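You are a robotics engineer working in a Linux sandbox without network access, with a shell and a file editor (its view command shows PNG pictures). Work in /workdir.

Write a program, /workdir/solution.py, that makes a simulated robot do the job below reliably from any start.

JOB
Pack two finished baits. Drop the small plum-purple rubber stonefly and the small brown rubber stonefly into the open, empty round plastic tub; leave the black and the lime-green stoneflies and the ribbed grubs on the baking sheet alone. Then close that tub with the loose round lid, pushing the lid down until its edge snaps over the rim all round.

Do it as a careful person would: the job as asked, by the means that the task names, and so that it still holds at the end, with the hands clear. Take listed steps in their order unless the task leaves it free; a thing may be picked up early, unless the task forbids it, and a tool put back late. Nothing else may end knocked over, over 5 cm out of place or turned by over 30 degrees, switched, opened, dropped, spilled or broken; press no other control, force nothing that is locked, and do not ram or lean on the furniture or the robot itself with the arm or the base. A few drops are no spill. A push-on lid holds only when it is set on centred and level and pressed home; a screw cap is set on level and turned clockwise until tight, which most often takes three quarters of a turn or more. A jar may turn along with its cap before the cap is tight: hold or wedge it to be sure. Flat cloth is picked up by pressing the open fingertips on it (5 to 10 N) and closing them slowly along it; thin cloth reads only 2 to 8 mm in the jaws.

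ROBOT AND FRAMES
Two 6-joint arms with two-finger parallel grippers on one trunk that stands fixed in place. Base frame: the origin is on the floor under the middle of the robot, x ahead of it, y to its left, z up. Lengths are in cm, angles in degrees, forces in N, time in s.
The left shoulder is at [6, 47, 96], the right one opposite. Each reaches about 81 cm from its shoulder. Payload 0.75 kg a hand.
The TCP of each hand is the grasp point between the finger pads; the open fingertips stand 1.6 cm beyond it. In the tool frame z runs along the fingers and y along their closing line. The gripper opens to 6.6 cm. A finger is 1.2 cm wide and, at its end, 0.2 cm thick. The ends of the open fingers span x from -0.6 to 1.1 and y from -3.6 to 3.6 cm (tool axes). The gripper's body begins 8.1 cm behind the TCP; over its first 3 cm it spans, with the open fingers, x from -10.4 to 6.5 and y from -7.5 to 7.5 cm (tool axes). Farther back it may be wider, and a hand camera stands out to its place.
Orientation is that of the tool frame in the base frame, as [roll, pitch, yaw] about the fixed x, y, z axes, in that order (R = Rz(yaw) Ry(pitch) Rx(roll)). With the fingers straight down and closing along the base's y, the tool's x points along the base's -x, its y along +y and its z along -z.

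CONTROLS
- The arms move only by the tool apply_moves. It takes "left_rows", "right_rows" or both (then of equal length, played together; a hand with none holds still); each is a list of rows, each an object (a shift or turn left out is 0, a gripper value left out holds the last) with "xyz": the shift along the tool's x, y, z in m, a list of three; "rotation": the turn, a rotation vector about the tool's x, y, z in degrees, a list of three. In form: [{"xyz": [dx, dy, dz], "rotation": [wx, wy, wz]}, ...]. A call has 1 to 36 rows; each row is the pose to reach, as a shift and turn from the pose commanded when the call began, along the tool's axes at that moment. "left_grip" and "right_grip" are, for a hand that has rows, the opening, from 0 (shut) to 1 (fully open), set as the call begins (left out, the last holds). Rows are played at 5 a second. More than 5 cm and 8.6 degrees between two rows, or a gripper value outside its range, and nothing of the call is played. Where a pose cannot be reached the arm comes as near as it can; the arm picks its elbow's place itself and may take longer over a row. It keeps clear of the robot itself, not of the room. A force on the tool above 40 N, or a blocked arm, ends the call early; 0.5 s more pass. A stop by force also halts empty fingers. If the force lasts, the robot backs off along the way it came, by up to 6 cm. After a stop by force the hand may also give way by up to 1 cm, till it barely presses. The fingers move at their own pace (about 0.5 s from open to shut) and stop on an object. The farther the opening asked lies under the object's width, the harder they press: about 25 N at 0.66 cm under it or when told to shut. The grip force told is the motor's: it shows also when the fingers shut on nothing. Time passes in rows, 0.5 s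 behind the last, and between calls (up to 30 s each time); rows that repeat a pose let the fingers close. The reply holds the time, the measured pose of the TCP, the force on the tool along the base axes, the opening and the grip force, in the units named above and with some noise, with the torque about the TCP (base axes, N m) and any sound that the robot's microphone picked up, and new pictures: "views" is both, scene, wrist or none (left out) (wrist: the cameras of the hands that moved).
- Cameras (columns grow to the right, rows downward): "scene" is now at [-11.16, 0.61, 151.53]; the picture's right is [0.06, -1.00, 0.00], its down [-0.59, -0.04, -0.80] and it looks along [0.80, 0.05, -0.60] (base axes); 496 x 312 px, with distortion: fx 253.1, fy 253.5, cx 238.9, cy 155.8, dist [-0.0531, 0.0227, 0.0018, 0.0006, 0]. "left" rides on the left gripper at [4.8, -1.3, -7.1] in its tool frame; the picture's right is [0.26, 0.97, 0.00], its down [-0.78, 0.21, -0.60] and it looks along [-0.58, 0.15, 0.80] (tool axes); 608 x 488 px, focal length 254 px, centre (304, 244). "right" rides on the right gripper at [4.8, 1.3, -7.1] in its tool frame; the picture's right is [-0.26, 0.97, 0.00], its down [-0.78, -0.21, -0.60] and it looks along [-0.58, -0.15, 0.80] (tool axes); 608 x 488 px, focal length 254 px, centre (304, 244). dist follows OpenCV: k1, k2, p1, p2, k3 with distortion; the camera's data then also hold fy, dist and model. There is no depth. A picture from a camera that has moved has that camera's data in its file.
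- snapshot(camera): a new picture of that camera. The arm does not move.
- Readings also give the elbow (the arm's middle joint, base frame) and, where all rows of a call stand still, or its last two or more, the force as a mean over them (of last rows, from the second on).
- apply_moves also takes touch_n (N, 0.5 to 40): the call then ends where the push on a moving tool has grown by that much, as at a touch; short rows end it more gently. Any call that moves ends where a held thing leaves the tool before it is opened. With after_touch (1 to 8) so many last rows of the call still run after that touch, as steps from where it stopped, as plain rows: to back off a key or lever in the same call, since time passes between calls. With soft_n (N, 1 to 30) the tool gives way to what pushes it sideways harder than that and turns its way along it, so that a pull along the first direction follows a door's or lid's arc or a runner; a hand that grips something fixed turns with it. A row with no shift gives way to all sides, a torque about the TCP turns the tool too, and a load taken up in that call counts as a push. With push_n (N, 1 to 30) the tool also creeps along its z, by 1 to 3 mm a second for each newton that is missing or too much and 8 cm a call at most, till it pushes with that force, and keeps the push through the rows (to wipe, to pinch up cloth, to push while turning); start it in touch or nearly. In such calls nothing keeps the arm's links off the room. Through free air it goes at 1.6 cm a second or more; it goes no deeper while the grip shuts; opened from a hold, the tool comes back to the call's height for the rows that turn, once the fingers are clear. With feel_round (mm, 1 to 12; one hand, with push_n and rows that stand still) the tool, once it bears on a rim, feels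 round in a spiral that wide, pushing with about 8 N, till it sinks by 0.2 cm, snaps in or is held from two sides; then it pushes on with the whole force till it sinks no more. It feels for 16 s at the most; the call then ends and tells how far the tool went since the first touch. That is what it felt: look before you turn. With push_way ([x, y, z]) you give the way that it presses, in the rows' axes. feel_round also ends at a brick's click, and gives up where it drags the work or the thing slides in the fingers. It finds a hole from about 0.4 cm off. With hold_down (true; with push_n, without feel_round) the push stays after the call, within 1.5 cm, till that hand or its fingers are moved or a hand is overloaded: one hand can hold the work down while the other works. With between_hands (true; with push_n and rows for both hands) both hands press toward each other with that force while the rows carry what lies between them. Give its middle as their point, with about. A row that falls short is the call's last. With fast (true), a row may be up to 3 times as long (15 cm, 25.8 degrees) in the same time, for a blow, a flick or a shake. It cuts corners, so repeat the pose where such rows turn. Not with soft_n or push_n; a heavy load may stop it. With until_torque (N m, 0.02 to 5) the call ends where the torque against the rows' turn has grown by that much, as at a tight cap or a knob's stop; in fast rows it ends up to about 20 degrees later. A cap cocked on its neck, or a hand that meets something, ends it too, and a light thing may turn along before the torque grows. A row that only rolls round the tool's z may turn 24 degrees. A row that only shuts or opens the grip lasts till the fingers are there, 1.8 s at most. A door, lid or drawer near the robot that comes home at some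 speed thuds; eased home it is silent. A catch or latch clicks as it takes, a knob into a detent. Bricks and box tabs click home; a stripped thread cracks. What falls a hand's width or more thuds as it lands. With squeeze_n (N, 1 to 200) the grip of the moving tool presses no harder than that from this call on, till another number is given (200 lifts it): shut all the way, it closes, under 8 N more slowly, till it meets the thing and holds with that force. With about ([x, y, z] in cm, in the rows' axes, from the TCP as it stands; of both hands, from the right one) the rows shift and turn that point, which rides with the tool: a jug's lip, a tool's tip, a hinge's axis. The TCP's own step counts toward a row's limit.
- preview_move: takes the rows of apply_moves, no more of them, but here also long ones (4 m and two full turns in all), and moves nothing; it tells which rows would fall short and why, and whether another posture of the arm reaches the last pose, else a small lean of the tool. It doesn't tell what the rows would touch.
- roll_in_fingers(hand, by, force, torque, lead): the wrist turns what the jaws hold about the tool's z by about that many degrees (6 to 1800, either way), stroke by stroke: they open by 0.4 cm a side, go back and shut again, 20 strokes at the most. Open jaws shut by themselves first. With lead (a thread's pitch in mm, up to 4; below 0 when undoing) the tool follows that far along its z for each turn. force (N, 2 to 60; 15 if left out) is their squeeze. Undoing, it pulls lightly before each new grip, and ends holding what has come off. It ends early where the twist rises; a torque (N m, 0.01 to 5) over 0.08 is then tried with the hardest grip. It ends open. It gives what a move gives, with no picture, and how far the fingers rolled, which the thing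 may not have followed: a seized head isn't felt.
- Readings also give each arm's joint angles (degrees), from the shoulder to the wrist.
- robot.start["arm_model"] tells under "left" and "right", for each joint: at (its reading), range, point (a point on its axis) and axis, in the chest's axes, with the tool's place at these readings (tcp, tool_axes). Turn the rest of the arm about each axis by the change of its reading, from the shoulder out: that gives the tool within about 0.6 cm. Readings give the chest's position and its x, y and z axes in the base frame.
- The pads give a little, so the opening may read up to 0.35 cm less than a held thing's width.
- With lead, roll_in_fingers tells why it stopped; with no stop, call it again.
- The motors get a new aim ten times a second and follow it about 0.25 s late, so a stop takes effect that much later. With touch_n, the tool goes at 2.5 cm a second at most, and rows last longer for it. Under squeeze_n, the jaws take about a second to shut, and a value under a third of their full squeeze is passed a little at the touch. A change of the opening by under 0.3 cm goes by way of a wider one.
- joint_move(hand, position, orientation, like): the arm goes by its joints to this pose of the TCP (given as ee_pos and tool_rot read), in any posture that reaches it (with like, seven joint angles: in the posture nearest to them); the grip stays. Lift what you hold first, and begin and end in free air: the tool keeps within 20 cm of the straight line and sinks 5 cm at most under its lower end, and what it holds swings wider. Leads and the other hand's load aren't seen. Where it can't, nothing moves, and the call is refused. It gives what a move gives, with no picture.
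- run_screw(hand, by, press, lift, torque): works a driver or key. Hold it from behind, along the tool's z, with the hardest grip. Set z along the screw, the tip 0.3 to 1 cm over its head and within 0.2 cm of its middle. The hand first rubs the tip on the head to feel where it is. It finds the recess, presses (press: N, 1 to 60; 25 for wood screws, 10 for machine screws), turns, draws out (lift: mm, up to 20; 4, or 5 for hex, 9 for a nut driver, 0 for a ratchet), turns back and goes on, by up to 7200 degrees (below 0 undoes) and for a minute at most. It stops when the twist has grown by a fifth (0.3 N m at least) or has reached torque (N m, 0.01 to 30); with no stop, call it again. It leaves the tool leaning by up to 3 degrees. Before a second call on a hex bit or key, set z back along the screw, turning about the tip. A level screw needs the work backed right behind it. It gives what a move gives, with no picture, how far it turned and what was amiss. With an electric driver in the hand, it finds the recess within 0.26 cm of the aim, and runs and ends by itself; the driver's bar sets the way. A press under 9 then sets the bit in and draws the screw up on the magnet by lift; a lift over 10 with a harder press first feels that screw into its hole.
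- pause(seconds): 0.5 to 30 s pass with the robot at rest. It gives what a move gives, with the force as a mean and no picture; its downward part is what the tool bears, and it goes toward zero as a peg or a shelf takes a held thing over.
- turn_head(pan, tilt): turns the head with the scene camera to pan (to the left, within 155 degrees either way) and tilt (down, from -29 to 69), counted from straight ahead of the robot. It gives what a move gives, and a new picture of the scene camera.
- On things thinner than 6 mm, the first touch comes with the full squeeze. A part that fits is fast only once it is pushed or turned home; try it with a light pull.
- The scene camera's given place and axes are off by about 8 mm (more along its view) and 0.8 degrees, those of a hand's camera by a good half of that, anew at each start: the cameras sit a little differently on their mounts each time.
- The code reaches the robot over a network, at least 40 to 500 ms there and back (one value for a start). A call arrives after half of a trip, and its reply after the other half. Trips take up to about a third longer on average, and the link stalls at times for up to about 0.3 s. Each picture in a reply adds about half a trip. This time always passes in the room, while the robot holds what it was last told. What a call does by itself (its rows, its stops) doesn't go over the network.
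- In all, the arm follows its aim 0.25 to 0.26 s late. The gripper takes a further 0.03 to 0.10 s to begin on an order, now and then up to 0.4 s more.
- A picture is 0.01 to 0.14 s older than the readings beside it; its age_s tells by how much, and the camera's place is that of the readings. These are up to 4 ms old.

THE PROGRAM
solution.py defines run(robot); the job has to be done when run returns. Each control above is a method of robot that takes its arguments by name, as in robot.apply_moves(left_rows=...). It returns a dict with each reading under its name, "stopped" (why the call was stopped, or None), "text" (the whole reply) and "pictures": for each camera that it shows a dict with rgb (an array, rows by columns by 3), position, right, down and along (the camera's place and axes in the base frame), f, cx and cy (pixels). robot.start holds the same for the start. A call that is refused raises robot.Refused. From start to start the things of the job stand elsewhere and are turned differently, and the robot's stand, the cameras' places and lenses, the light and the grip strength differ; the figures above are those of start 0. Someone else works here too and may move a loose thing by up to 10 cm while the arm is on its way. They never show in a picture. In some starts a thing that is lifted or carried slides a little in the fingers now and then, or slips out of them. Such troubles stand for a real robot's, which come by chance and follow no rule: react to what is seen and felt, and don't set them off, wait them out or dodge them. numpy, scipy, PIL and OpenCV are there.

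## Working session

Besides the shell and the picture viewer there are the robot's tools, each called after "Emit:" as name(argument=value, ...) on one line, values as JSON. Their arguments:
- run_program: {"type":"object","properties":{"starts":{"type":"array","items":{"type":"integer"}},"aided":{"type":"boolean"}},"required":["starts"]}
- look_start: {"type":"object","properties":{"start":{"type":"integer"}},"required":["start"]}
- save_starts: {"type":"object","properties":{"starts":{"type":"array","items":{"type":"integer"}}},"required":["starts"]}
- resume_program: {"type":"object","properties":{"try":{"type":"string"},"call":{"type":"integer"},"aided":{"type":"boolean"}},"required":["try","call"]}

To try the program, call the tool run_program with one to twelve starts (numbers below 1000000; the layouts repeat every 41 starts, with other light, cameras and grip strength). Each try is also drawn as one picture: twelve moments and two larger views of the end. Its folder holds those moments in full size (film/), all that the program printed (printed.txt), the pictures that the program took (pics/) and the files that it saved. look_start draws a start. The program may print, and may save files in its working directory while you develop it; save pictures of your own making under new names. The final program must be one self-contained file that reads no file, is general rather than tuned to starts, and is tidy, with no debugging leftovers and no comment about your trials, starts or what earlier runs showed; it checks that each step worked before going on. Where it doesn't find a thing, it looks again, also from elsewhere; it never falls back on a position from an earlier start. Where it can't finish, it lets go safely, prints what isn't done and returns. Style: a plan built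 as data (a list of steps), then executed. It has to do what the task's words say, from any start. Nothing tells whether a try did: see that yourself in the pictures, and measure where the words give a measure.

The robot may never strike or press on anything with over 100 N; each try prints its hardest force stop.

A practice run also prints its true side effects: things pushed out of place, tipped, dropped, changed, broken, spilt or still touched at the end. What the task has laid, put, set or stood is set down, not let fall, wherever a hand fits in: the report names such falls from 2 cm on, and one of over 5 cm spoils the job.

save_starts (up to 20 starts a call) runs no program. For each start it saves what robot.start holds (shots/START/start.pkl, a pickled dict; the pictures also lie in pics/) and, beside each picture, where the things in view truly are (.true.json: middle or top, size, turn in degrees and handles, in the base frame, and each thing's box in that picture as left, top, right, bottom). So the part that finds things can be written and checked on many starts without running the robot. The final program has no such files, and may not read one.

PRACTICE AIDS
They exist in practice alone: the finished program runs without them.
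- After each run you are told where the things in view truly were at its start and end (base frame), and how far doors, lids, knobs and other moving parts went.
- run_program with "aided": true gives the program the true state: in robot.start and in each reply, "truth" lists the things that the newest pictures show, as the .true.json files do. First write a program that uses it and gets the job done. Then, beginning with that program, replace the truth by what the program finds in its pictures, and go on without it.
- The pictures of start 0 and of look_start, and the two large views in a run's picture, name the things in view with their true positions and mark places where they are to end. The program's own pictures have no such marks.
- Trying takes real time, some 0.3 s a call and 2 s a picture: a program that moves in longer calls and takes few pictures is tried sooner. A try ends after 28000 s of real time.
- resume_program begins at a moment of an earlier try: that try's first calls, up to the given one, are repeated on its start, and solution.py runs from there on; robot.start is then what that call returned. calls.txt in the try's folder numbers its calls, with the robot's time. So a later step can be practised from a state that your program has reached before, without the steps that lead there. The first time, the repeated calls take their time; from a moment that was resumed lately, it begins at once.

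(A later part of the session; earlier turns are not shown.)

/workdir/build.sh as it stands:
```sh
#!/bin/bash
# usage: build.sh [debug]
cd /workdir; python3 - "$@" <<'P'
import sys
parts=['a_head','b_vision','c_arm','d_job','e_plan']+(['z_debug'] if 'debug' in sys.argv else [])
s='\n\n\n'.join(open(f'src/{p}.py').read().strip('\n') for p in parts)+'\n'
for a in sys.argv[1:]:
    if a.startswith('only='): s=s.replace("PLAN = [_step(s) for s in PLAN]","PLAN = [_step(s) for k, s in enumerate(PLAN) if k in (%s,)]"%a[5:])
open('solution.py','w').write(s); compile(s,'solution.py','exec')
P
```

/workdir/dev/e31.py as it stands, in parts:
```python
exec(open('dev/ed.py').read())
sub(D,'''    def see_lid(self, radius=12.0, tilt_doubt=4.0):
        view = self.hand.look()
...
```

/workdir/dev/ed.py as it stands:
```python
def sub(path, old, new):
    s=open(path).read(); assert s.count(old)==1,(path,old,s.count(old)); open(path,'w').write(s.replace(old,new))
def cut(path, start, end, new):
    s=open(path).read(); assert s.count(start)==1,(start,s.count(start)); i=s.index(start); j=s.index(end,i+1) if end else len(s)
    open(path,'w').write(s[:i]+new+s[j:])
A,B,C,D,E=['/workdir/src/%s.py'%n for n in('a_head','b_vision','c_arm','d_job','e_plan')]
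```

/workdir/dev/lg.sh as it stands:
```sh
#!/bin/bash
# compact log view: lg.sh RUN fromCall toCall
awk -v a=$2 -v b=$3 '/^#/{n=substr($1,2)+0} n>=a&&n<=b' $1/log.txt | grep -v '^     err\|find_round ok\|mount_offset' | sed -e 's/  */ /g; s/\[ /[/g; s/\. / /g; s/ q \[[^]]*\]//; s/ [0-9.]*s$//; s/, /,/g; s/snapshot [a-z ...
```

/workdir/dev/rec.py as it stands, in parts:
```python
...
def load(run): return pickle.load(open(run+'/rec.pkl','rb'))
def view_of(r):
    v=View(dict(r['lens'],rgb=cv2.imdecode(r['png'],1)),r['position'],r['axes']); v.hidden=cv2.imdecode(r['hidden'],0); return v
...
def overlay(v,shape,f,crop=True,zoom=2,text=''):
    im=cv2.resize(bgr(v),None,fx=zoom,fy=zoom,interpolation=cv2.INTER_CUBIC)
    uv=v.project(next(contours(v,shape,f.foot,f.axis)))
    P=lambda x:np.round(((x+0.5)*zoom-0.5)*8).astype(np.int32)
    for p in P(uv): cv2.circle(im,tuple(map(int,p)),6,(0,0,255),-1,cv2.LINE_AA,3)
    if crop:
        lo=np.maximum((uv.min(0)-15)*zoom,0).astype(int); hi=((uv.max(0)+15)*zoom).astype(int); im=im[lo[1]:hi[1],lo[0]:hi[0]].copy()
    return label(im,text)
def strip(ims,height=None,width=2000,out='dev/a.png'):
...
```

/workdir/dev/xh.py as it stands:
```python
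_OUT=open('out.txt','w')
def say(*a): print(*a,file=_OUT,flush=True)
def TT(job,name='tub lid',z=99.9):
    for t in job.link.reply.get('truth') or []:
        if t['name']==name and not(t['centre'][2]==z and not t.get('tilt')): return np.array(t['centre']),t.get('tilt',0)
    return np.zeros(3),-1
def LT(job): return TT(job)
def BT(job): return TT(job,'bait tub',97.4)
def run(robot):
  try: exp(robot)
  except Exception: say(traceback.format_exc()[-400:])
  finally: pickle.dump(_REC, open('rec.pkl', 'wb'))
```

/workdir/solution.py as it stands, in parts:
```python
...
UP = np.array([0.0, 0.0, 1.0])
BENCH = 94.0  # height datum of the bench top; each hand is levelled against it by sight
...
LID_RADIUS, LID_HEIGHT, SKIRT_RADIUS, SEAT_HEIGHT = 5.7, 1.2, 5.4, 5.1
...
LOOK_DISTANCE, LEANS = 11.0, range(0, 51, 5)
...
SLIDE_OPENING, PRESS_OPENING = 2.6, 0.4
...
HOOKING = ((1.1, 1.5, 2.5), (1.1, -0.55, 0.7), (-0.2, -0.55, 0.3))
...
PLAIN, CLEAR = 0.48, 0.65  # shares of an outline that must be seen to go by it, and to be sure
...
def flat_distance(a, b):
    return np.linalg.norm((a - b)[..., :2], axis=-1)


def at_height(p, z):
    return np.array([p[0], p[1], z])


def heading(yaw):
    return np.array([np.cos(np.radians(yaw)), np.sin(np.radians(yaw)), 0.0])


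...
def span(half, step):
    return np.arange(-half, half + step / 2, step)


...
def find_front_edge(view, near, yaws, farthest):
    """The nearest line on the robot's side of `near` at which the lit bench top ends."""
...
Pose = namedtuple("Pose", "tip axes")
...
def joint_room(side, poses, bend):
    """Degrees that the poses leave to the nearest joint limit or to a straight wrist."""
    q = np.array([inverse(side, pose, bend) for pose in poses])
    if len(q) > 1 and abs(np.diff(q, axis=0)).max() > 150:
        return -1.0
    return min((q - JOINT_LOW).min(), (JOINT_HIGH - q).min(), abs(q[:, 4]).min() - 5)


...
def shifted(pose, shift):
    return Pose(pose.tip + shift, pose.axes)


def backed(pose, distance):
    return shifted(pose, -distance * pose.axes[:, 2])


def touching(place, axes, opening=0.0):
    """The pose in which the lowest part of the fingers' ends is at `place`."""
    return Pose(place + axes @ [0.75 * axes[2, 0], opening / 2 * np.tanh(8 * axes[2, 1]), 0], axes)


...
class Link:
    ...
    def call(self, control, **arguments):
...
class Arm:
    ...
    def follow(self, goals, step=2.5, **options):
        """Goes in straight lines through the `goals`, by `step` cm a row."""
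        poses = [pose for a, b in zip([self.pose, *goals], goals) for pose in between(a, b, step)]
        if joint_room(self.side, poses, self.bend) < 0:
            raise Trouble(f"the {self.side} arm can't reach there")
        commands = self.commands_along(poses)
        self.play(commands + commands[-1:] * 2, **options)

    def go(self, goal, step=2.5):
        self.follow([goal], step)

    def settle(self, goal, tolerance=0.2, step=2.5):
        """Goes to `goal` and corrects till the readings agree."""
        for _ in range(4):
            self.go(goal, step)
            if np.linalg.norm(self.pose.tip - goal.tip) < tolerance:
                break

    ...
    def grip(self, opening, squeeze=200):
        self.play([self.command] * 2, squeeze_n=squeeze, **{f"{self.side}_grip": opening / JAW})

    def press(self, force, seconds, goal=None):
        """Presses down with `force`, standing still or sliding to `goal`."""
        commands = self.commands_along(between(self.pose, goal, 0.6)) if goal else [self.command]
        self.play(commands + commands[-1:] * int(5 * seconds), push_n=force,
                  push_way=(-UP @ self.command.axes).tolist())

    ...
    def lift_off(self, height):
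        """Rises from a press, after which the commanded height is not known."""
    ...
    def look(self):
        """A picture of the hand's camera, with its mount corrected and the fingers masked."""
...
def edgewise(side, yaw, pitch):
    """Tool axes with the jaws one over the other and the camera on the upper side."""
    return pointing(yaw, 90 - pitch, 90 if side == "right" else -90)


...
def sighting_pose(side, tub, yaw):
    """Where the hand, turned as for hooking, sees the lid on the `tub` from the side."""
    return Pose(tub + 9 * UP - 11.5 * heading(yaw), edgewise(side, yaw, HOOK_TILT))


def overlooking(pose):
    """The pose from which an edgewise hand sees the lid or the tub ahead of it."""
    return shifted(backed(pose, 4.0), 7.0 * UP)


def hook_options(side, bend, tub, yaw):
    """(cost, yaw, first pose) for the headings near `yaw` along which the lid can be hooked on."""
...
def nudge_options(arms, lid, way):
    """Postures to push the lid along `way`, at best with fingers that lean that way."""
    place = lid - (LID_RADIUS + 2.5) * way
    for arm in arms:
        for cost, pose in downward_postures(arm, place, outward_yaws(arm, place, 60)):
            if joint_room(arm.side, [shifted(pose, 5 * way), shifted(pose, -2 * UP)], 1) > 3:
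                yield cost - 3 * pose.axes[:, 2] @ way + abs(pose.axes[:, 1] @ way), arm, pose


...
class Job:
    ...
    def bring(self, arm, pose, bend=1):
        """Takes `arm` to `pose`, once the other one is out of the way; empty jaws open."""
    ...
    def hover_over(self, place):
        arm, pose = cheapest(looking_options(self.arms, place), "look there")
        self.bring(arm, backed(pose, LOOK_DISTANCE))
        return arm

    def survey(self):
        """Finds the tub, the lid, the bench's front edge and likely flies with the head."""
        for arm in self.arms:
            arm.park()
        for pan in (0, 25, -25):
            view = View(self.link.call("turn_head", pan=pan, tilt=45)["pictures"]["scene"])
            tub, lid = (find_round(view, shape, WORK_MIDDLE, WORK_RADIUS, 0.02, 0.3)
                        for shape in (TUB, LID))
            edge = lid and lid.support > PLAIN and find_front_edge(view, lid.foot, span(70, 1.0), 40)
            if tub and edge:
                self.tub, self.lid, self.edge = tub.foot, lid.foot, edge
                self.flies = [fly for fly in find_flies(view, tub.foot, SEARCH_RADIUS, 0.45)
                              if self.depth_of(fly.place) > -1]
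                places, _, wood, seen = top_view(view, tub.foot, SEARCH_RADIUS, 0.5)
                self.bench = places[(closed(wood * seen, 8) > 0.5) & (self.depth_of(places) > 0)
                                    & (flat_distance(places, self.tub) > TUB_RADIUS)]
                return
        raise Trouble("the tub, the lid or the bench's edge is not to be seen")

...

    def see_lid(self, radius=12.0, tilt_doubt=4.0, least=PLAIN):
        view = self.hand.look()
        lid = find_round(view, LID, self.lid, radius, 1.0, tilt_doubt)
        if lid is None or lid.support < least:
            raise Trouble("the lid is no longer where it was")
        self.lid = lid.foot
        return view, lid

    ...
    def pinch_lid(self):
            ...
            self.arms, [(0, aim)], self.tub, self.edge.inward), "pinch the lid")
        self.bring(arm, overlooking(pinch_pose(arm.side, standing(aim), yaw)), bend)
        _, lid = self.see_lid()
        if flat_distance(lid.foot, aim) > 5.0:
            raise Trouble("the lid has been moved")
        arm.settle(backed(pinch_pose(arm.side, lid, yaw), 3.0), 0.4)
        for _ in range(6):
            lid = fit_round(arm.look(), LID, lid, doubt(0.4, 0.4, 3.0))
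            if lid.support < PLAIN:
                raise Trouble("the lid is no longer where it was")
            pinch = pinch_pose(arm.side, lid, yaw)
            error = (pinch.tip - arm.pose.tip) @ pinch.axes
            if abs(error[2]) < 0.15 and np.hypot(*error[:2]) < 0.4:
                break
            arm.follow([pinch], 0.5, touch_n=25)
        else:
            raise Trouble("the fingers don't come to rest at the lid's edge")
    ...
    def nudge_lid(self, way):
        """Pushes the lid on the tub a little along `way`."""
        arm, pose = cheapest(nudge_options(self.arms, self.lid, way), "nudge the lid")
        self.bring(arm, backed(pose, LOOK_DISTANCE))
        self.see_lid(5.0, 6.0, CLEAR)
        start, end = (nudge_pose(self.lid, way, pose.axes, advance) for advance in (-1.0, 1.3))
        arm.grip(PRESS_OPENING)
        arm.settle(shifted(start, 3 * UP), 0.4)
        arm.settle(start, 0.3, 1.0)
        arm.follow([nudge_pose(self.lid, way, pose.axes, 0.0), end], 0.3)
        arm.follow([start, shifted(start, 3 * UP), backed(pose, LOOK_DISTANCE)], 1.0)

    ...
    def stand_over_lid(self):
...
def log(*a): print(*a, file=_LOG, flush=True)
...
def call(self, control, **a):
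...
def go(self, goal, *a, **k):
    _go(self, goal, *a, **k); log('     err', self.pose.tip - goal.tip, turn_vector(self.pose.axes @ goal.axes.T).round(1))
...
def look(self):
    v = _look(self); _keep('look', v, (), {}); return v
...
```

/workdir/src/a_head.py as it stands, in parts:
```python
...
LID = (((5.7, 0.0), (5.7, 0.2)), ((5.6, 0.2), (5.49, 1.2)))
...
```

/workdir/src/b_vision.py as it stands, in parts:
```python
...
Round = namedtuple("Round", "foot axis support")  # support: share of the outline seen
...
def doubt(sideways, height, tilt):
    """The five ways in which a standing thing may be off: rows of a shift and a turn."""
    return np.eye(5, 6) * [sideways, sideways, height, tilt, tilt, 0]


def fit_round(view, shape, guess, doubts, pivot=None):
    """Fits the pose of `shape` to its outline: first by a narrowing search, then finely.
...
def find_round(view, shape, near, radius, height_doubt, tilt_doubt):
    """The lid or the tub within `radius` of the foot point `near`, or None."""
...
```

```bash
cd /workdir; cat > dev/x19.py <<'P'
def exp(robot):
    job=Job(robot)
    job.link.call('turn_head',pan=0,tilt=45)
    def note(tag):
        job.link.call('snapshot',camera='scene'); job.hand.look(); say(tag,'lid',LT(job),'tub',BT(job),'op',job.hand.opening)
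    T=BT(job)[0]; job.tub=at_height(T,BENCH); job.lid=job.tub+5.1*UP
    cost,arm,bend,yaw=min(((c,a,b,y) for a in job.arms for b in(1,-1) for c,y,_ in hook_options(a.side,b,job.tub,0)),key=lambda o:o[0])
    pose=sighting_pose(arm.side,job.tub,yaw)
    job.bring(arm,shifted(pose,6*UP),bend); arm.go(pose)
    v,lid=job.see_lid(); note('before')
    axes=edgewise(arm.side,yaw,12)
    goal=Pose(lid.foot+0.6*UP-4.85*heading(yaw),axes)
    arm.grip(3.2)
    arm.settle(backed(goal,3),0.2); arm.settle(goal,0.1,0.5)
    arm.grip(0); note('shut')
    for h in (1,1,2):
        arm.go(shifted(arm.pose,h*UP),0.5); note('up')
P
./build.sh debug; cat dev/xh.py dev/x19.py >> solution.py
```

```text
(no output)
```

Emit:
resume_program(try="059_start92", call=150, aided=true)

```text
start 92: the program ran to its end; ended at 387 s after 28 calls; force stops 0; side effects: tub was pushed out of place; tub is still touched; tub/cap is still touched; picture: runs/060_start92/film.png
truly, at the start (base frame, cm): plum stonefly middle [41.2, 4.1, 94.3], turned -145.0 degrees; bait tub middle [47.8, -10.4, 97.0], turned -69.0 degrees; brown stonefly middle [37.2, 9.7, 94.3], turned -73.0 degrees; tub lid middle [47.0, -30.0, 94.6], turned -90.0 degrees; hook drawer middle [48.6, -14.6, 83.5], slid to 0.0 (shut 0.0, open 30.0); jug cap middle [66.9, -8.0, 101.2], turned -90.0 degrees; tub lid middle [67.9, -10.3, 99.9], turned -90.0 degrees
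truly, at the end (base frame, cm): plum stonefly middle [48.6, -9.7, 97.9], turned -150.0 degrees; bait tub middle [47.3, -10.9, 100.5], turned -69.0 degrees; brown stonefly middle [47.7, -12.8, 98.5], turned -58.0 degrees; tub lid middle [47.5, -10.5, 103.0], turned -92.0 degrees; hook drawer middle [48.6, -14.6, 83.5], slid to 0.0 (shut 0.0, open 30.0); jug cap middle [66.9, -8.0, 101.2], turned -90.0 degrees; tub lid middle [67.9, -10.3, 99.9], turned -90.0 degrees; plastisol puck middle [67.9, -10.3, 96.7], turned -90.0 degrees; bait tub middle [67.9, -10.3, 97.4], turned -90.0 degrees; amber grub middle [70.3, -28.8, 94.9]; olive grub middle [73.0, -29.6, 94.9], turned -88.0 degrees; baking sheet middle [77.0, -19.4, 95.2], turned -88.0 degrees; olive grub middle [75.0, -29.6, 94.9], turned -88.0 degrees; olive grub middle [77.0, -30.0, 94.9], turned -88.0 degrees; olive grub middle [73.5, -37.1, 94.9], turned -89.0 degrees; olive grub middle [78.9, -30.1, 94.9], turned -89.0 degrees
truly, parts that move: hook drawer slides from 0 (shut) to 300 (open) mm: 0 at the start, 0 to 0 on the way, 0 at the end; tool drawer slides from 0 (shut) to 300 (open) mm: 0 at the start, 0 to 0 on the way, 0 at the end
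```

```bash
cd /workdir; cat runs/060*/out.txt
```

```text
before lid (array([ 47. , -10.5,  99.6]), 0) tub (array([ 47. , -10.5,  97. ]), 0) op 6.58
shut lid (array([ 47.1, -10.5,  99.7]), 2) tub (array([ 47.1, -10.5,  97.1]), 2) op 1.29
up lid (array([ 47.2, -10.4, 100.1]), 8) tub (array([ 47.1, -10.7,  97.5]), 9) op 1.13
up lid (array([ 47.5, -10.5, 101. ]), 10) tub (array([ 47.3, -10.9,  98.4]), 10) op 1.12
up lid (array([ 47.5, -10.5, 103. ]), 11) tub (array([ 47.3, -10.9, 100.5]), 11) op 1.1
```

Emit:
resume_program(try="059_start90", call=138, aided=true)

```text
start 90: the program ran to its end; ended at 309 s after 28 calls; force stops 0; side effects: tub/cap is still touched; picture: runs/061_start90/film.png
truly, at the start (base frame, cm): plum stonefly middle [52.8, 20.7, 94.3], turned 42.0 degrees; bait tub middle [50.9, 1.5, 97.0], turned -153.0 degrees; brown stonefly middle [39.9, 12.0, 94.3], turned -160.0 degrees; tub lid middle [52.0, -15.0, 94.6], turned -90.0 degrees
truly, at the end (base frame, cm): plum stonefly middle [50.3, -1.0, 94.7], turned -60.0 degrees; bait tub middle [50.4, -0.7, 97.0], turned -166.0 degrees; brown stonefly middle [50.0, -4.0, 94.7], turned 168.0 degrees; tub lid middle [50.7, -0.8, 103.4], turned -97.0 degrees; hook drawer middle [53.6, 0.4, 83.5], slid to 0.0 (shut 0.0, open 30.0); jug cap middle [71.9, 7.0, 101.2], turned -90.0 degrees; tub lid middle [72.9, 4.7, 99.9], turned -90.0 degrees; plastisol puck middle [72.9, 4.7, 96.7], turned -90.0 degrees; bait tub middle [72.9, 4.7, 97.4], turned -90.0 degrees; amber grub middle [75.3, -13.8, 94.9]; baking sheet middle [82.0, -4.4, 95.2], turned -88.0 degrees; olive grub middle [78.0, -14.6, 94.9], turned -88.0 degrees; olive grub middle [80.0, -14.6, 94.9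], turned -88.0 degrees; black stonefly middle [85.5, 14.9, 94.7], turned -35.0 degrees; olive grub middle [82.0, -15.0, 94.9], turned -88.0 degrees; olive grub middle [76.6, -22.1, 94.9], turned -88.0 degrees
truly, parts that move: tool drawer slides from 0 (shut) to 300 (open) mm: 0 at the start, 0 to 0 on the way, 0 at the end; hook drawer slides from 0 (shut) to 300 (open) mm: 0 at the start, 0 to 0 on the way, 0 at the end
```

```bash
cd /workdir; cat runs/061*/out.txt; W=170 dev/lg.sh runs/059_start92 28 82
```

```text
before lid (array([ 50.9,   1.3, 100. ]), 6) tub (array([50.4,  1.6, 97. ]), 0) op 6.58
shut lid (array([ 50.9,  -0.7, 100.2]), 4) tub (array([50.5, -0.7, 97.2]), 3) op 1.3
up lid (array([ 50.7,  -0.7, 100.3]), 8) tub (array([50.4, -0.7, 97. ]), 0) op 1.13
up lid (array([ 50.7,  -0.7, 101.3]), 8) tub (array([50.4, -0.7, 97. ]), 0) op 1.13
up lid (array([ 50.7,  -0.7, 103.4]), 8) tub (array([50.4, -0.7, 97. ]), 0) op 1.13
#28 r r2 right 0.24 tip [48.87 -9.46 95.19] op 1.64
#29 r r10 tip [48.98 -9.52 101.46] op 1.64
#30 r r7 tip [46.39 -11.77 108.27] op 1.64
#31 r r4 tip [46.82 -11.47 107.84] op 1.64
#32 r r2 right 1.0 tip [46.78 -11.49 107.91] op 6.62
#33 S pl[49.0,-9.0,94.7] y-142 tub[47.8,-10.4,97.0] t0 br[37.2,9.7,94.3] y-73 lid[47.0,-30.0,94.6] t0
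 fit [47.83 -10.54 94.06] axis [-3.1 -1.3] sup 0.69
 ff_in_tub plum: [0.8 1.2 0.7]
== pick up the brown stonefly
#34 r r20 tip [29.99 -47.03 115.91] op 6.62
#35 l r20 tip [36.46 9.33 105 ] op 6.6
#36 S pl[49.0,-9.0,94.7] y-142 tub[47.8,-10.4,97.0] t0 br[37.2,9.7,94.3] y-73 lid[47.0,-30.0,94.6] t0
 ff [brown [36.8 10 ] y110 s0.80]
#37 l r19 tip [29.84 46.95 116.09] op 6.6
#38 r r25 tip [36.88 4.44 103.58] op 6.62
#39 S pl[49.0,-9.0,94.7] y-142 tub[47.8,-10.4,97.0] t0 br[37.2,9.7,94.3] y-73 lid[47.0,-30.0,94.6] t0
 ff [brown [37.4 9.4] y110 s0.79]
#40 r r2 right 0.45 tip [36.85 4.49 103.6 ] op 3.0
#41 r r7 tip [37.14 9.6 97.18] op 3.0
#42 S pl[49.0,-9.0,94.7] y-142 tub[47.8,-10.4,97.0] t0 br[43.7,5.2,94.3] y-73 lid[47.0,-30.0,94.6] t0
 ff []
!! TROUBLE the brown stonefly is no longer where it was
#43 r r5 tip [37.33 8.09 98.17] op 3.0
#44 r jm tip [37.24 8 97.34] op 3.0
#45 r r7 tip [31.82 0.19 109.62] op 3.0
== find the things
#46 r r23 tip [29.97 -47.06 116.03] op 3.0
#47 turn_head None pl[49.0,-9.0,94.7] y-142 tub[47.8,-10.4,97.0] t0 br[43.7,5.2,94.3] y-73 lid[47.0,-30.0,94.6] t0
 fit [46.56 -10.2 94 ] axis [0 0.] sup 0.83
 fit [45.81 -29.61 94 ] axis [-0.1 0 ] sup 0.78
 find_front_edge [29.71 -29.33 94 ] -1.0
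 ff [brown [43 5.1] y110 s0.86,brown [71.8 -29.8] y90 s0.56,brown [72 -37.] y90 s0.49,brown [74.2 -38.3] y90 s0.77,brown [80 -30.3] y90 s0.79]
== look into the tub
#48 r r19 tip [45.41 -11.38 107.51] op 3.0
#49 r r2 right 1.0 tip [45.42 -11.37 107.53] op 6.62
#50 S pl[49.0,-9.0,94.7] y-142 tub[47.8,-10.4,97.0] t0 br[43.7,5.2,94.3] y-73 lid[47.0,-30.0,94.6] t0
 fit [47.54 -10.54 94.17] axis [0.2 -0.1] sup 0.70
 ff_in_tub plum: [1 1.3 0.7]
== pick up the plum stonefly
== drop the plum stonefly
== pick up the brown stonefly
#51 r r19 tip [29.92 -47.05 116.4 ] op 6.62
#52 l r21 tip [41.77 6.65 104.92] op 6.6
#53 S pl[49.0,-9.0,94.7] y-142 tub[47.8,-10.4,97.0] t0 br[43.7,5.2,94.3] y-73 lid[47.0,-30.0,94.6] t0
 ff [brown [43.2 5.6] y110 s0.82]
#54 l r7 tip [42.57 7.51 104.86] op 6.6
#55 S pl[49.0,-9.0,94.7] y-142 tub[47.8,-10.4,97.0] t0 br[43.7,5.2,94.3] y-73 lid[47.0,-30.0,94.6] t0
 ff [brown [43.5 5.5] y110 s0.81]
#56 l r2 left 0.45 tip [42.57 7.52 104.91] op 3.02
#57 l r8 tip [43.57 5.35 97 ] op 3.02
#58 S pl[49.0,-9.0,94.7] y-142 tub[47.8,-10.4,97.0] t0 br[43.7,5.2,94.3] y-73 lid[47.0,-30.0,94.6] t0
 ff [brown [43.8 5.5] y110 s0.73]
#59 l r4 tip [43.76 5.43 95.1 ] op 3.02
#60 l r13 push_n: 6 tip [43.73 5.48 94.25] op 3.02 [13.2,-13.9,11.9]
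#61 l r2 tip [43.74 5.48 94.26] op 3.02
#62 l r2 left 0.0 tip [43.6 5.46 94.19] op 0.68
#63 l r3 tip [43.63 5.48 95.79] op 0.68
#64 l r1 tip [43.63 5.48 96.3 ] op 0.67
#65 l jm tip [43.65 5.47 95.99] op 0.67
#66 l r7 tip [42.51 7.48 104.82] op 0.59
== drop the brown stonefly
#67 l r11 tip [43.58 -5.13 104.12] op 0.59
#68 S pl[49.0,-9.0,94.7] y-142 tub[47.8,-10.4,97.0] t0 br[43.0,-5.6,104.4] y-59 lid[47.0,-30.0,94.6] t0
 fit [47.66 -9.62 93.45] axis [3.9 0.7] sup 0.80
#69 l r7 tip [48.75 -11.24 100.62] op 0.62
#70 l r6 tip [48.82 -11 97.98] op 0.62
#71 l r2 left 0.24 tip [48.8 -10.97 98 ] op 1.61
#72 l r6 tip [48.68 -11.04 100.81] op 1.61
#73 l r7 tip [43.54 -5.12 104.23] op 1.61
#74 l r4 tip [43.69 -4.22 104.05] op 1.61
#75 l r2 left 1.0 tip [43.74 -4.17 104.05] op 6.53
#76 S pl[49.0,-9.0,94.7] y-142 tub[47.8,-10.4,97.0] t0 br[48.4,-12.1,94.7] y-62 lid[47.0,-30.0,94.6] t0
 fit [47.69 -9.62 93.47] axis [3.9 0.8] sup 0.81
 ff_in_tub plum: [0.8 0.8 0.7]
!! TROUBLE the brown stonefly is not to be seen in the tub
== find the things
#77 l r25 tip [29.95 47.13 115.97] op 6.53
#78 turn_head None pl[49.0,-9.0,94.7] y-142 tub[47.8,-10.4,97.0] t0 br[48.4,-12.1,94.7] y-62 lid[47.0,-30.0,94.6] t0
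 fit [46.53 -10.19 94 ] axis [0 0.] sup 0.83
 fit [45.81 -29.61 94 ] axis [-0.1 0 ] sup 0.80
 find_front_edge [29.71 -29.33 94 ] -1.0
 ff [brown [71.7 -29.8] y90 s0.68,brown [74.1 -38.1] y90 s0.78,brown [80 -30.3] y90 s0.80]
== look into the tub
#79 r r20 tip [45.3 -11.26 107.72] op 6.62
#80 S pl[49.0,-9.0,94.7] y-142 tub[47.8,-10.4,97.0] t0 br[48.4,-12.1,94.7] y-62 lid[47.0,-30.0,94.6] t0
 fit [47.54 -10.55 94.17] axis [0.1 0 ] sup 0.73
 ff_in_tub plum: [1 1.3 0.7],brown: [0.9 -1.9 0.7]
== pick up the plum stonefly
== drop the plum stonefly
== pick up the brown stonefly
== drop the brown stonefly
== slide the lid near the edge
#81 r r11 tip [45.67 -29.65 104.92] op 6.62
#82 S pl[49.0,-9.0,94.7] y-142 tub[47.8,-10.4,97.0] t0 br[48.4,-12.1,94.7] y-62 lid[47.0,-30.0,94.6] t0
 fit [46.83 -29.87 93.87] axis [-0.2 -0.5] sup 0.95
```

```bash
cd /workdir; ls runs/061_start90 runs/061_start90/film; sed -n 128,142p runs/061_start90/calls.txt; sed -n 128,142p runs/059_start90/calls.txt; cat runs/061_start90/printed.txt; python3 - <<'P'
import cv2,glob,numpy as np
a=cv2.imread('runs/059_start90/film/11_275s.png'); b=cv2.imread(sorted(glob.glob('runs/061_start90/film/*'))[0]); c=cv2.imread('runs/059_start90/film.png')
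print(a.shape,b.shape)
H,W=a.shape[:2]
ims=[cv2.resize(i[int(.36*H):int(.52*H),int(.42*W):int(.53*W)],None,fx=9,fy=9,interpolation=cv2.INTER_CUBIC) for i in(a,b)]
cv2.imwrite('dev/a.png',np.hstack(ims))
P
```

```text
runs/061_start90:
calls.txt
film
film.png
log.txt
out.txt
pics
printed.txt
rec.pkl
solution.py

runs/061_start90/film:
00_0s.png
01_29s.png
02_47s.png
03_73s.png
04_91s.png
05_116s.png
06_141s.png
07_176s.png
08_212s.png
09_264s.png
10_301s.png
11_309s.png
128 255.1 s apply_moves
129 255.3 s snapshot
130 257.2 s apply_moves
131 259.0 s apply_moves
132 262.9 s apply_moves
133 264.1 s apply_moves
134 265.1 s apply_moves
135 266.0 s apply_moves
136 266.9 s joint_move
137 268.8 s apply_moves
138 273.9 s apply_moves
139 275.0 s turn_head
140 276.2 s joint_move
141 277.6 s apply_moves
142 278.5 s joint_move
128 256.6 s apply_moves
129 256.7 s snapshot
130 258.6 s apply_moves
131 260.5 s apply_moves
132 264.3 s apply_moves
133 265.6 s apply_moves
134 266.6 s apply_moves
135 267.5 s apply_moves
136 268.4 s joint_move
137 270.3 s apply_moves
138 275.4 s apply_moves
(400, 640, 3) (400, 640, 3)
```

View /workdir/dev/a.png

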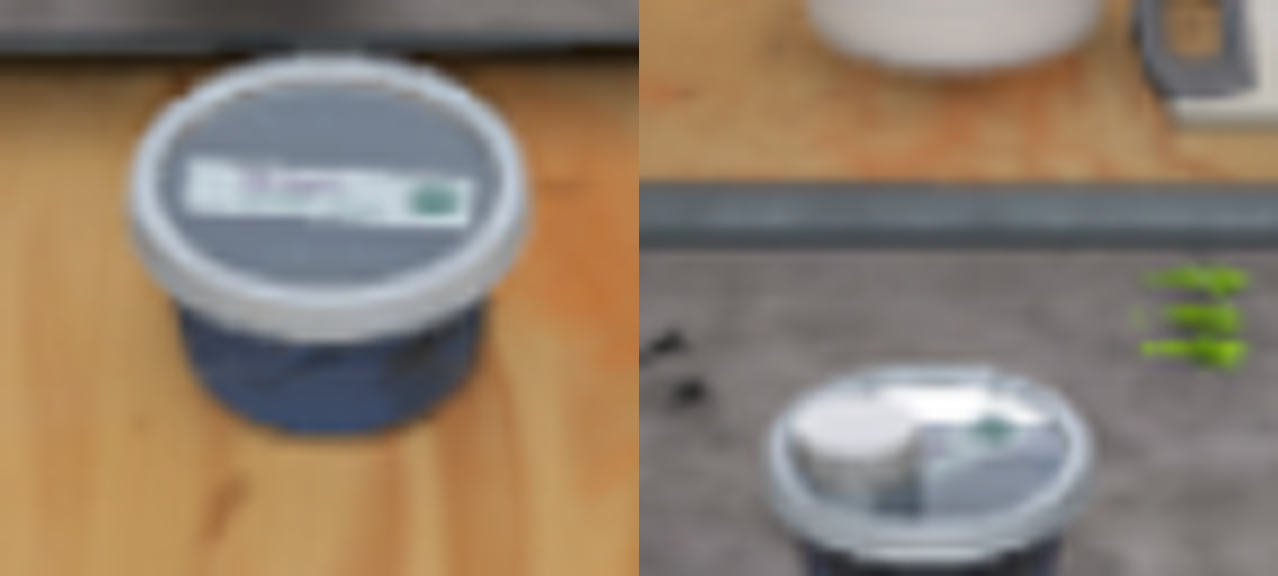

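```bash
cd /workdir; W=170 dev/lg.sh runs/059_start90 98 121; cat > dev/x20.py <<'P'
def exp(robot):
    job=Job(robot)
    job.link.call('turn_head',pan=0,tilt=45)
    def note(tag):
        job.hand.look(); say(tag,'lid',LT(job),'tub',BT(job),'heard',job.link.heard)
    T=BT(job)[0]; job.tub=at_height(T,BENCH); job.lid=job.tub+5.1*UP
    for force in (13,13,15,17):
        arm = job.stand_over_lid(); note('before')
        above = arm.pose
        arm.grip(PRESS_OPENING)
        arm.settle(touching(job.lid + (LID_HEIGHT + 1.3) * UP, above.axes), 0.3)
        arm.press(force, 3.0); note('pressed')
        arm.lift_off(2.0)
        arm.go(above); note('after')
        if job.snapped: break
P
./build.sh debug; cat dev/xh.py dev/x20.py >> solution.py
```

```text
#98 r r11 tip [42.44 -14.41 104.79] op 0.76
#99 S pl[51.0,1.6,94.7] y-48 tub[50.9,1.5,97.0] t0 br[49.9,-1.4,94.7] y132 lid[44.2,-11.8,105.1] t15
 fit [45.58 -13.73 102.78] axis [15.1 8.1] sup 0.62
 fit [45.58 -13.73 102.78] axis [15.1 8.1] sup 0.62
 fit [45.48 -13.77 102.62] axis [17.1 8.1] sup 0.81
== hook the lid on the tub
#100 r r10 tip [44.94 1.07 111.18] op 0.76
#101 S pl[51.0,1.6,94.7] y-48 tub[50.9,1.5,97.0] t0 br[49.9,-1.4,94.7] y132 lid[46.6,2.3,110.4] t29
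 fit [47.39 1.72 108.37] axis [29.4 7.5] sup 0.79
 fit [51.13 0.56 92.4 ] axis [2.4 1.7] sup 0.72
#102 r r7 tip [49.81 0.48 104 ] op 0.75
#103 S pl[51.0,1.6,94.7] y-48 tub[50.9,1.5,97.0] t0 br[49.9,-1.4,94.7] y132 lid[51.3,2.5,103.8] t21
 fit [52.58 1.13 101.54] axis [22.7 7 ] sup 0.71
 fit [51.68 -0.12 92.47] axis [3.1 2 ] sup 0.57
#104 r r6 tip [50.42 -0.19 101.85] op 0.75
#105 r r4 tip [50.51 -0.2 102.23] op 0.75
#106 S pl[51.0,1.6,94.7] y-48 tub[50.9,1.5,97.0] t0 br[49.9,-1.4,94.7] y132 lid[52.1,1.9,102.1] t21
 fit [53.24 0.41 99.75] axis [23.2 7.1] sup 0.82
 fit [51.75 -0.17 92.43] axis [3.2 2.1] sup 0.46
#107 r r8 tip [49.26 -0.59 102.58] op 0.75
#108 r r5 tip [49.36 -0.6 102.48] op 0.75
#109 r r5 tip [49.34 -0.54 102.32] op 0.79
#110 S pl[50.9,1.6,94.9] y-48 tub[50.9,1.5,97.1] t2 br[49.9,-1.4,94.9] y132 lid[50.9,1.7,102.3] t19
 fit [52.12 0.15 99.95] axis [21.6 6.8] sup 0.83
 fit [51.67 -0.26 92.47] axis [4.9 3 ] sup 0.45
== let the lid down
#111 r r2 right 0.54 tip [49.29 -0.4 102.26] op 3.6
#112 r r7 tip [48.79 -0.55 101.38] op 3.6
#113 r r6 tip [48.18 -0.78 101.02] op 3.6
#114 r r6 tip [47.27 -1.04 101.03] op 3.6
#115 r r6 tip [46.36 -1.2 100.84] op 3.6
#116 r r8 tip [44.48 -1.64 100.88] op 3.6
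#117 r r8 tip [42.52 -1.83 111.11] op 3.6
== look at the lid
#118 r r9 tip [40.17 -2.61 107.46] op 3.6
#119 r r2 right 1.0 tip [40.15 -2.62 107.45] op 6.58
#120 r r6 tip [40.31 -2.65 101.4 ] op 6.58
#121 S pl[50.9,1.6,94.7] y-48 tub[50.8,1.5,97.0] t0 br[49.9,-1.4,94.7] y132 lid[51.1,1.3,100.0] t6
```

Emit:
resume_program(try="059_start90", call=127, aided=true)

```text
start 90: the program ran to its end; ended at 335 s after 60 calls; force stops 0; side effects: none; picture: runs/062_start90/film.png
truly, at the start (base frame, cm): plum stonefly middle [52.8, 20.7, 94.3], turned 42.0 degrees; bait tub middle [50.9, 1.5, 97.0], turned -153.0 degrees; brown stonefly middle [39.9, 12.0, 94.3], turned -160.0 degrees; tub lid middle [52.0, -15.0, 94.6], turned -90.0 degrees
truly, at the end (base frame, cm): bait tub middle [50.2, 2.0, 97.0], turned -155.0 degrees; tub lid middle [50.8, 1.7, 100.0], turned -88.0 degrees; jug cap middle [71.9, 7.0, 101.2], turned -90.0 degrees; hook drawer middle [53.6, 0.4, 83.5], slid to 0.0 (shut 0.0, open 30.0); tub lid middle [72.9, 4.7, 99.9], turned -90.0 degrees; plastisol puck middle [72.9, 4.7, 96.7], turned -90.0 degrees; bait tub middle [72.9, 4.7, 97.4], turned -90.0 degrees; amber grub middle [75.3, -13.8, 94.9]; baking sheet middle [82.0, -4.4, 95.2], turned -88.0 degrees; olive grub middle [78.0, -14.6, 94.9], turned -88.0 degrees; tool drawer middle [53.6, -42.4, 83.5], slid to 0.0 (shut 0.0, open 30.0); olive grub middle [80.0, -14.6, 94.9], turned -88.0 degrees; black stonefly middle [85.5, 14.9, 94.7], turned -35.0 degrees; olive grub middle [76.6, -22.1, 94.9], turned -88.0 degrees; olive grub middle [82.0, -15.0, 94.9], turned -88.0 degrees
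truly, parts that move: tool drawer slides from 0 (shut) to 300 (open) mm: 0 at the start, 0 to 0 on the way, 0 at the end; hook drawer slides from 0 (shut) to 300 (open) mm: 0 at the start, 0 to 0 on the way, 0 at the end
```

```bash
cd /workdir; cat runs/062*/out.txt
```

```text
before lid (array([ 51. ,   1.2, 100. ]), 6) tub (array([50.5,  1.4, 97. ]), 0) heard 
pressed lid (array([ 51.2,   1. , 100. ]), 6) tub (array([50.7,  1.3, 96.9]), 0) heard 
after lid (array([ 51. ,   1.3, 100. ]), 6) tub (array([50.4,  1.6, 97. ]), 0) heard 
before lid (array([ 51. ,   1.3, 100. ]), 6) tub (array([50.4,  1.6, 97. ]), 0) heard 
pressed lid (array([ 51.2,   1.1, 100. ]), 7) tub (array([50.5,  1.5, 96.9]), 0) heard 
after lid (array([ 50.9,   1.4, 100. ]), 6) tub (array([50.3,  1.8, 97. ]), 0) heard 
before lid (array([ 50.9,   1.4, 100. ]), 6) tub (array([50.3,  1.8, 97. ]), 0) heard 
pressed lid (array([ 51.1,   1.2, 100. ]), 7) tub (array([50.4,  1.7, 96.9]), 0) heard 
after lid (array([ 50.8,   1.6, 100. ]), 6) tub (array([50.2,  1.9, 97. ]), 0) heard 
before lid (array([ 50.8,   1.6, 100. ]), 6) tub (array([50.2,  1.9, 97. ]), 0) heard 
pressed lid (array([51.1,  1.3, 99.9]), 7) tub (array([50.4,  1.7, 96.9]), 0) heard 
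after lid (array([ 50.8,   1.7, 100. ]), 6) tub (array([50.2,  2. , 97. ]), 0) heard 
```

```bash
cd /workdir; python3 - <<'P'
import sys; sys.path.insert(0,'/workdir/dev')
from rec import *
ims=[]
for run,n in (('runs/059_start90',126),('runs/058_start90',139),('runs/059_start90',121)):
    R=[r for r in load(run) if r['n']==n and r['f']=='fit_round']
    r=max(R,key=lambda r:r['out'][2]); v=view_of(r); f=Round(*r['out'])
    if run.startswith('runs/058'): f=find_round(v,LID,r['args'][1][0],5,1,6)
    ims.append(overlay(v,LID,f,crop=False,zoom=1,text='%.2f'%f.support))
strip(ims)
P
grep -B3 SLOPE runs/0[4-5]*/log.txt | grep -o "sup [0-9.]*\|SLOPE" | awk '/SLOPE/{print m; m=0; next}{if($2>m)m=$2}' | sort -n | tr '\n' ' '
```

```text
0.77 0.77 0.81 0.82 0.82 0.83 0.83 0.84 0.85 0.85 0.86 0.87 0.87 0.88 0.88 0.89 0.92 0.93 0.93 0.93 0.93 0.93 0.93 0.94 0.94 0.95 0.95 0.95 0.96 0.96 0.96 0.96 0.96 0.97 0.98 Traceback (most recent call last):
  File "<stdin>", line 6, in <module>
ValueError: max() iterable argument is empty
```

View /workdir/dev/a.png

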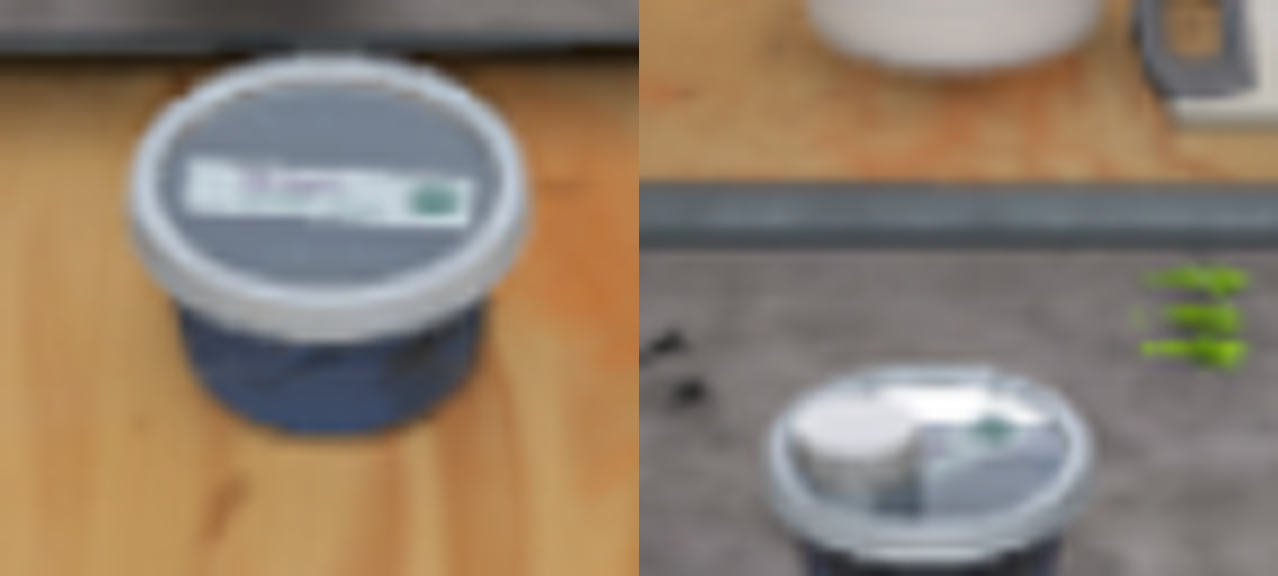

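```bash
cd /workdir; python3 - <<'P'
import sys; sys.path.insert(0,'/workdir/dev')
from rec import *
ims=[]
for run,n in (('runs/059_start90',126),('runs/058_start90',139)):
    r=[r for r in load(run) if r['n']==n and r['f']=='find_round'][0]
    v=view_of(r); f=find_round(v,LID,*r['args'][1:])
    print(r['args'][1:],f)
    g=fit_round(v,LID,f,doubt(0.4,0.4,3)); print(g); g=fit_round(v,LID,g,doubt(0.4,0.4,3)); print(g)
    ims.append(overlay(v,LID,f,crop=False,zoom=1,text='%.2f'%f.support))
strip(ims)
P
```

```text
[array([52.22, -0.11, 96.97]), 5.0, 1.0, 6.0] Round(foot=array([ 50.38,   0.79, 100.  ]), axis=array([ 0.11, -0.09,  0.99]), support=np.float64(0.6081632653061224))
Round(foot=array([ 50.38,   0.76, 100.01]), axis=array([ 0.11, -0.09,  0.99]), support=np.float64(0.6204081632653061))
Round(foot=array([ 50.38,   0.75, 100.01]), axis=array([ 0.11, -0.09,  0.99]), support=np.float64(0.6163265306122448))
[array([51.94, -0.34, 96.95]), 5.0, 1.0, 6.0] Round(foot=array([ 50.32,   0.43, 100.04]), axis=array([ 0.1 , -0.1 ,  0.99]), support=np.float64(0.7428571428571429))
Round(foot=array([ 50.33,   0.41, 100.04]), axis=array([ 0.1 , -0.09,  0.99]), support=np.float64(0.7428571428571429))
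Round(foot=array([ 50.33,   0.41, 100.04]), axis=array([ 0.1 , -0.09,  0.99]), support=np.float64(0.7428571428571429))
```

View /workdir/dev/a.png

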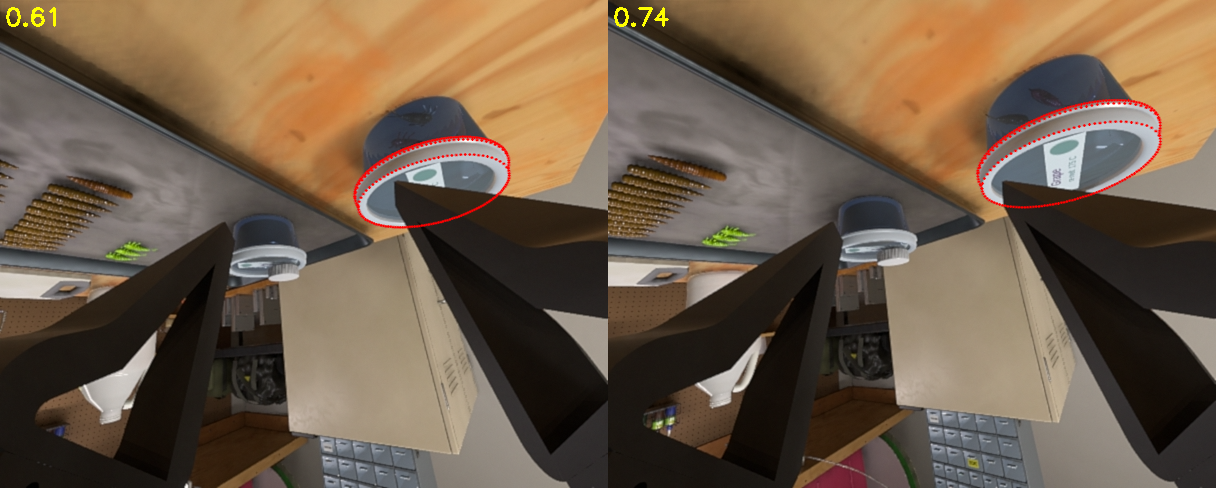

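```bash
cd /workdir; cat > dev/e32.py <<'P'
exec(open('dev/ed.py').read())
sub(D,'def see_lid(self, radius=12.0, tilt_doubt=4.0, least=PLAIN):','def see_lid(self, radius=12.0, tilt_doubt=4.0):')
sub(D,'lid.support < least:','lid.support < PLAIN:')
sub(D,'''        self.bring(arm, backed(pose, LOOK_DISTANCE))
        self.see_lid(5.0, 6.0, CLEAR)
''','''        self.bring(arm, overlooking(pose))
        self.see_lid(5.0, 6.0)
''')
sub(D,'arm.follow([start, shifted(start, 3 * UP), backed(pose, LOOK_DISTANCE)], 1.0)','arm.follow([start, overlooking(pose)], 1.0)')
sub(D,'''            if joint_room(arm.side, [shifted(pose, 5 * way), shifted(pose, -2 * UP)], 1) > 3:
''','''            poses = [overlooking(pose), shifted(pose, 5 * way), shifted(pose, -2 * UP)]
            if joint_room(arm.side, poses, 1) > 3:
''')
sub(D,'''    """The pose from which an edgewise hand sees the lid or the tub ahead of it."""''','''    """The pose from which the hand sees the lid or the tub ahead of it."""''')
sub(D,'''            edge = lid and lid.support > PLAIN and find_front_edge(view, lid.foot, span(70, 1.0), 40)
            if tub and edge:
''','''            if not (tub and lid and lid.support > PLAIN
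                    and flat_distance(tub.foot, lid.foot) > LID_RADIUS + 3):
                continue
            edge = find_front_edge(view, lid.foot, span(70, 1.0), 40)
            if edge:
''')
P
python3 dev/e32.py; cat > dev/cock.py <<'P'
_hp = hook_pose; _R = np.random.default_rng(); _a = _R.uniform(-100, 100); log('COCK', _a)
def hook_pose(side, tub, yaw, held, stage):
    p = _hp(side, tub, yaw, held, stage)
    if stage is HOOKING[2]: p = shifted(p, 0.55 * heading(yaw) + 0.75 * heading(yaw + _a))
    return p
P
./build.sh debug only=0,6,7,8,9,10,11,12,13,14; cat dev/cock.py >> solution.py
```

```text
(no output)
```

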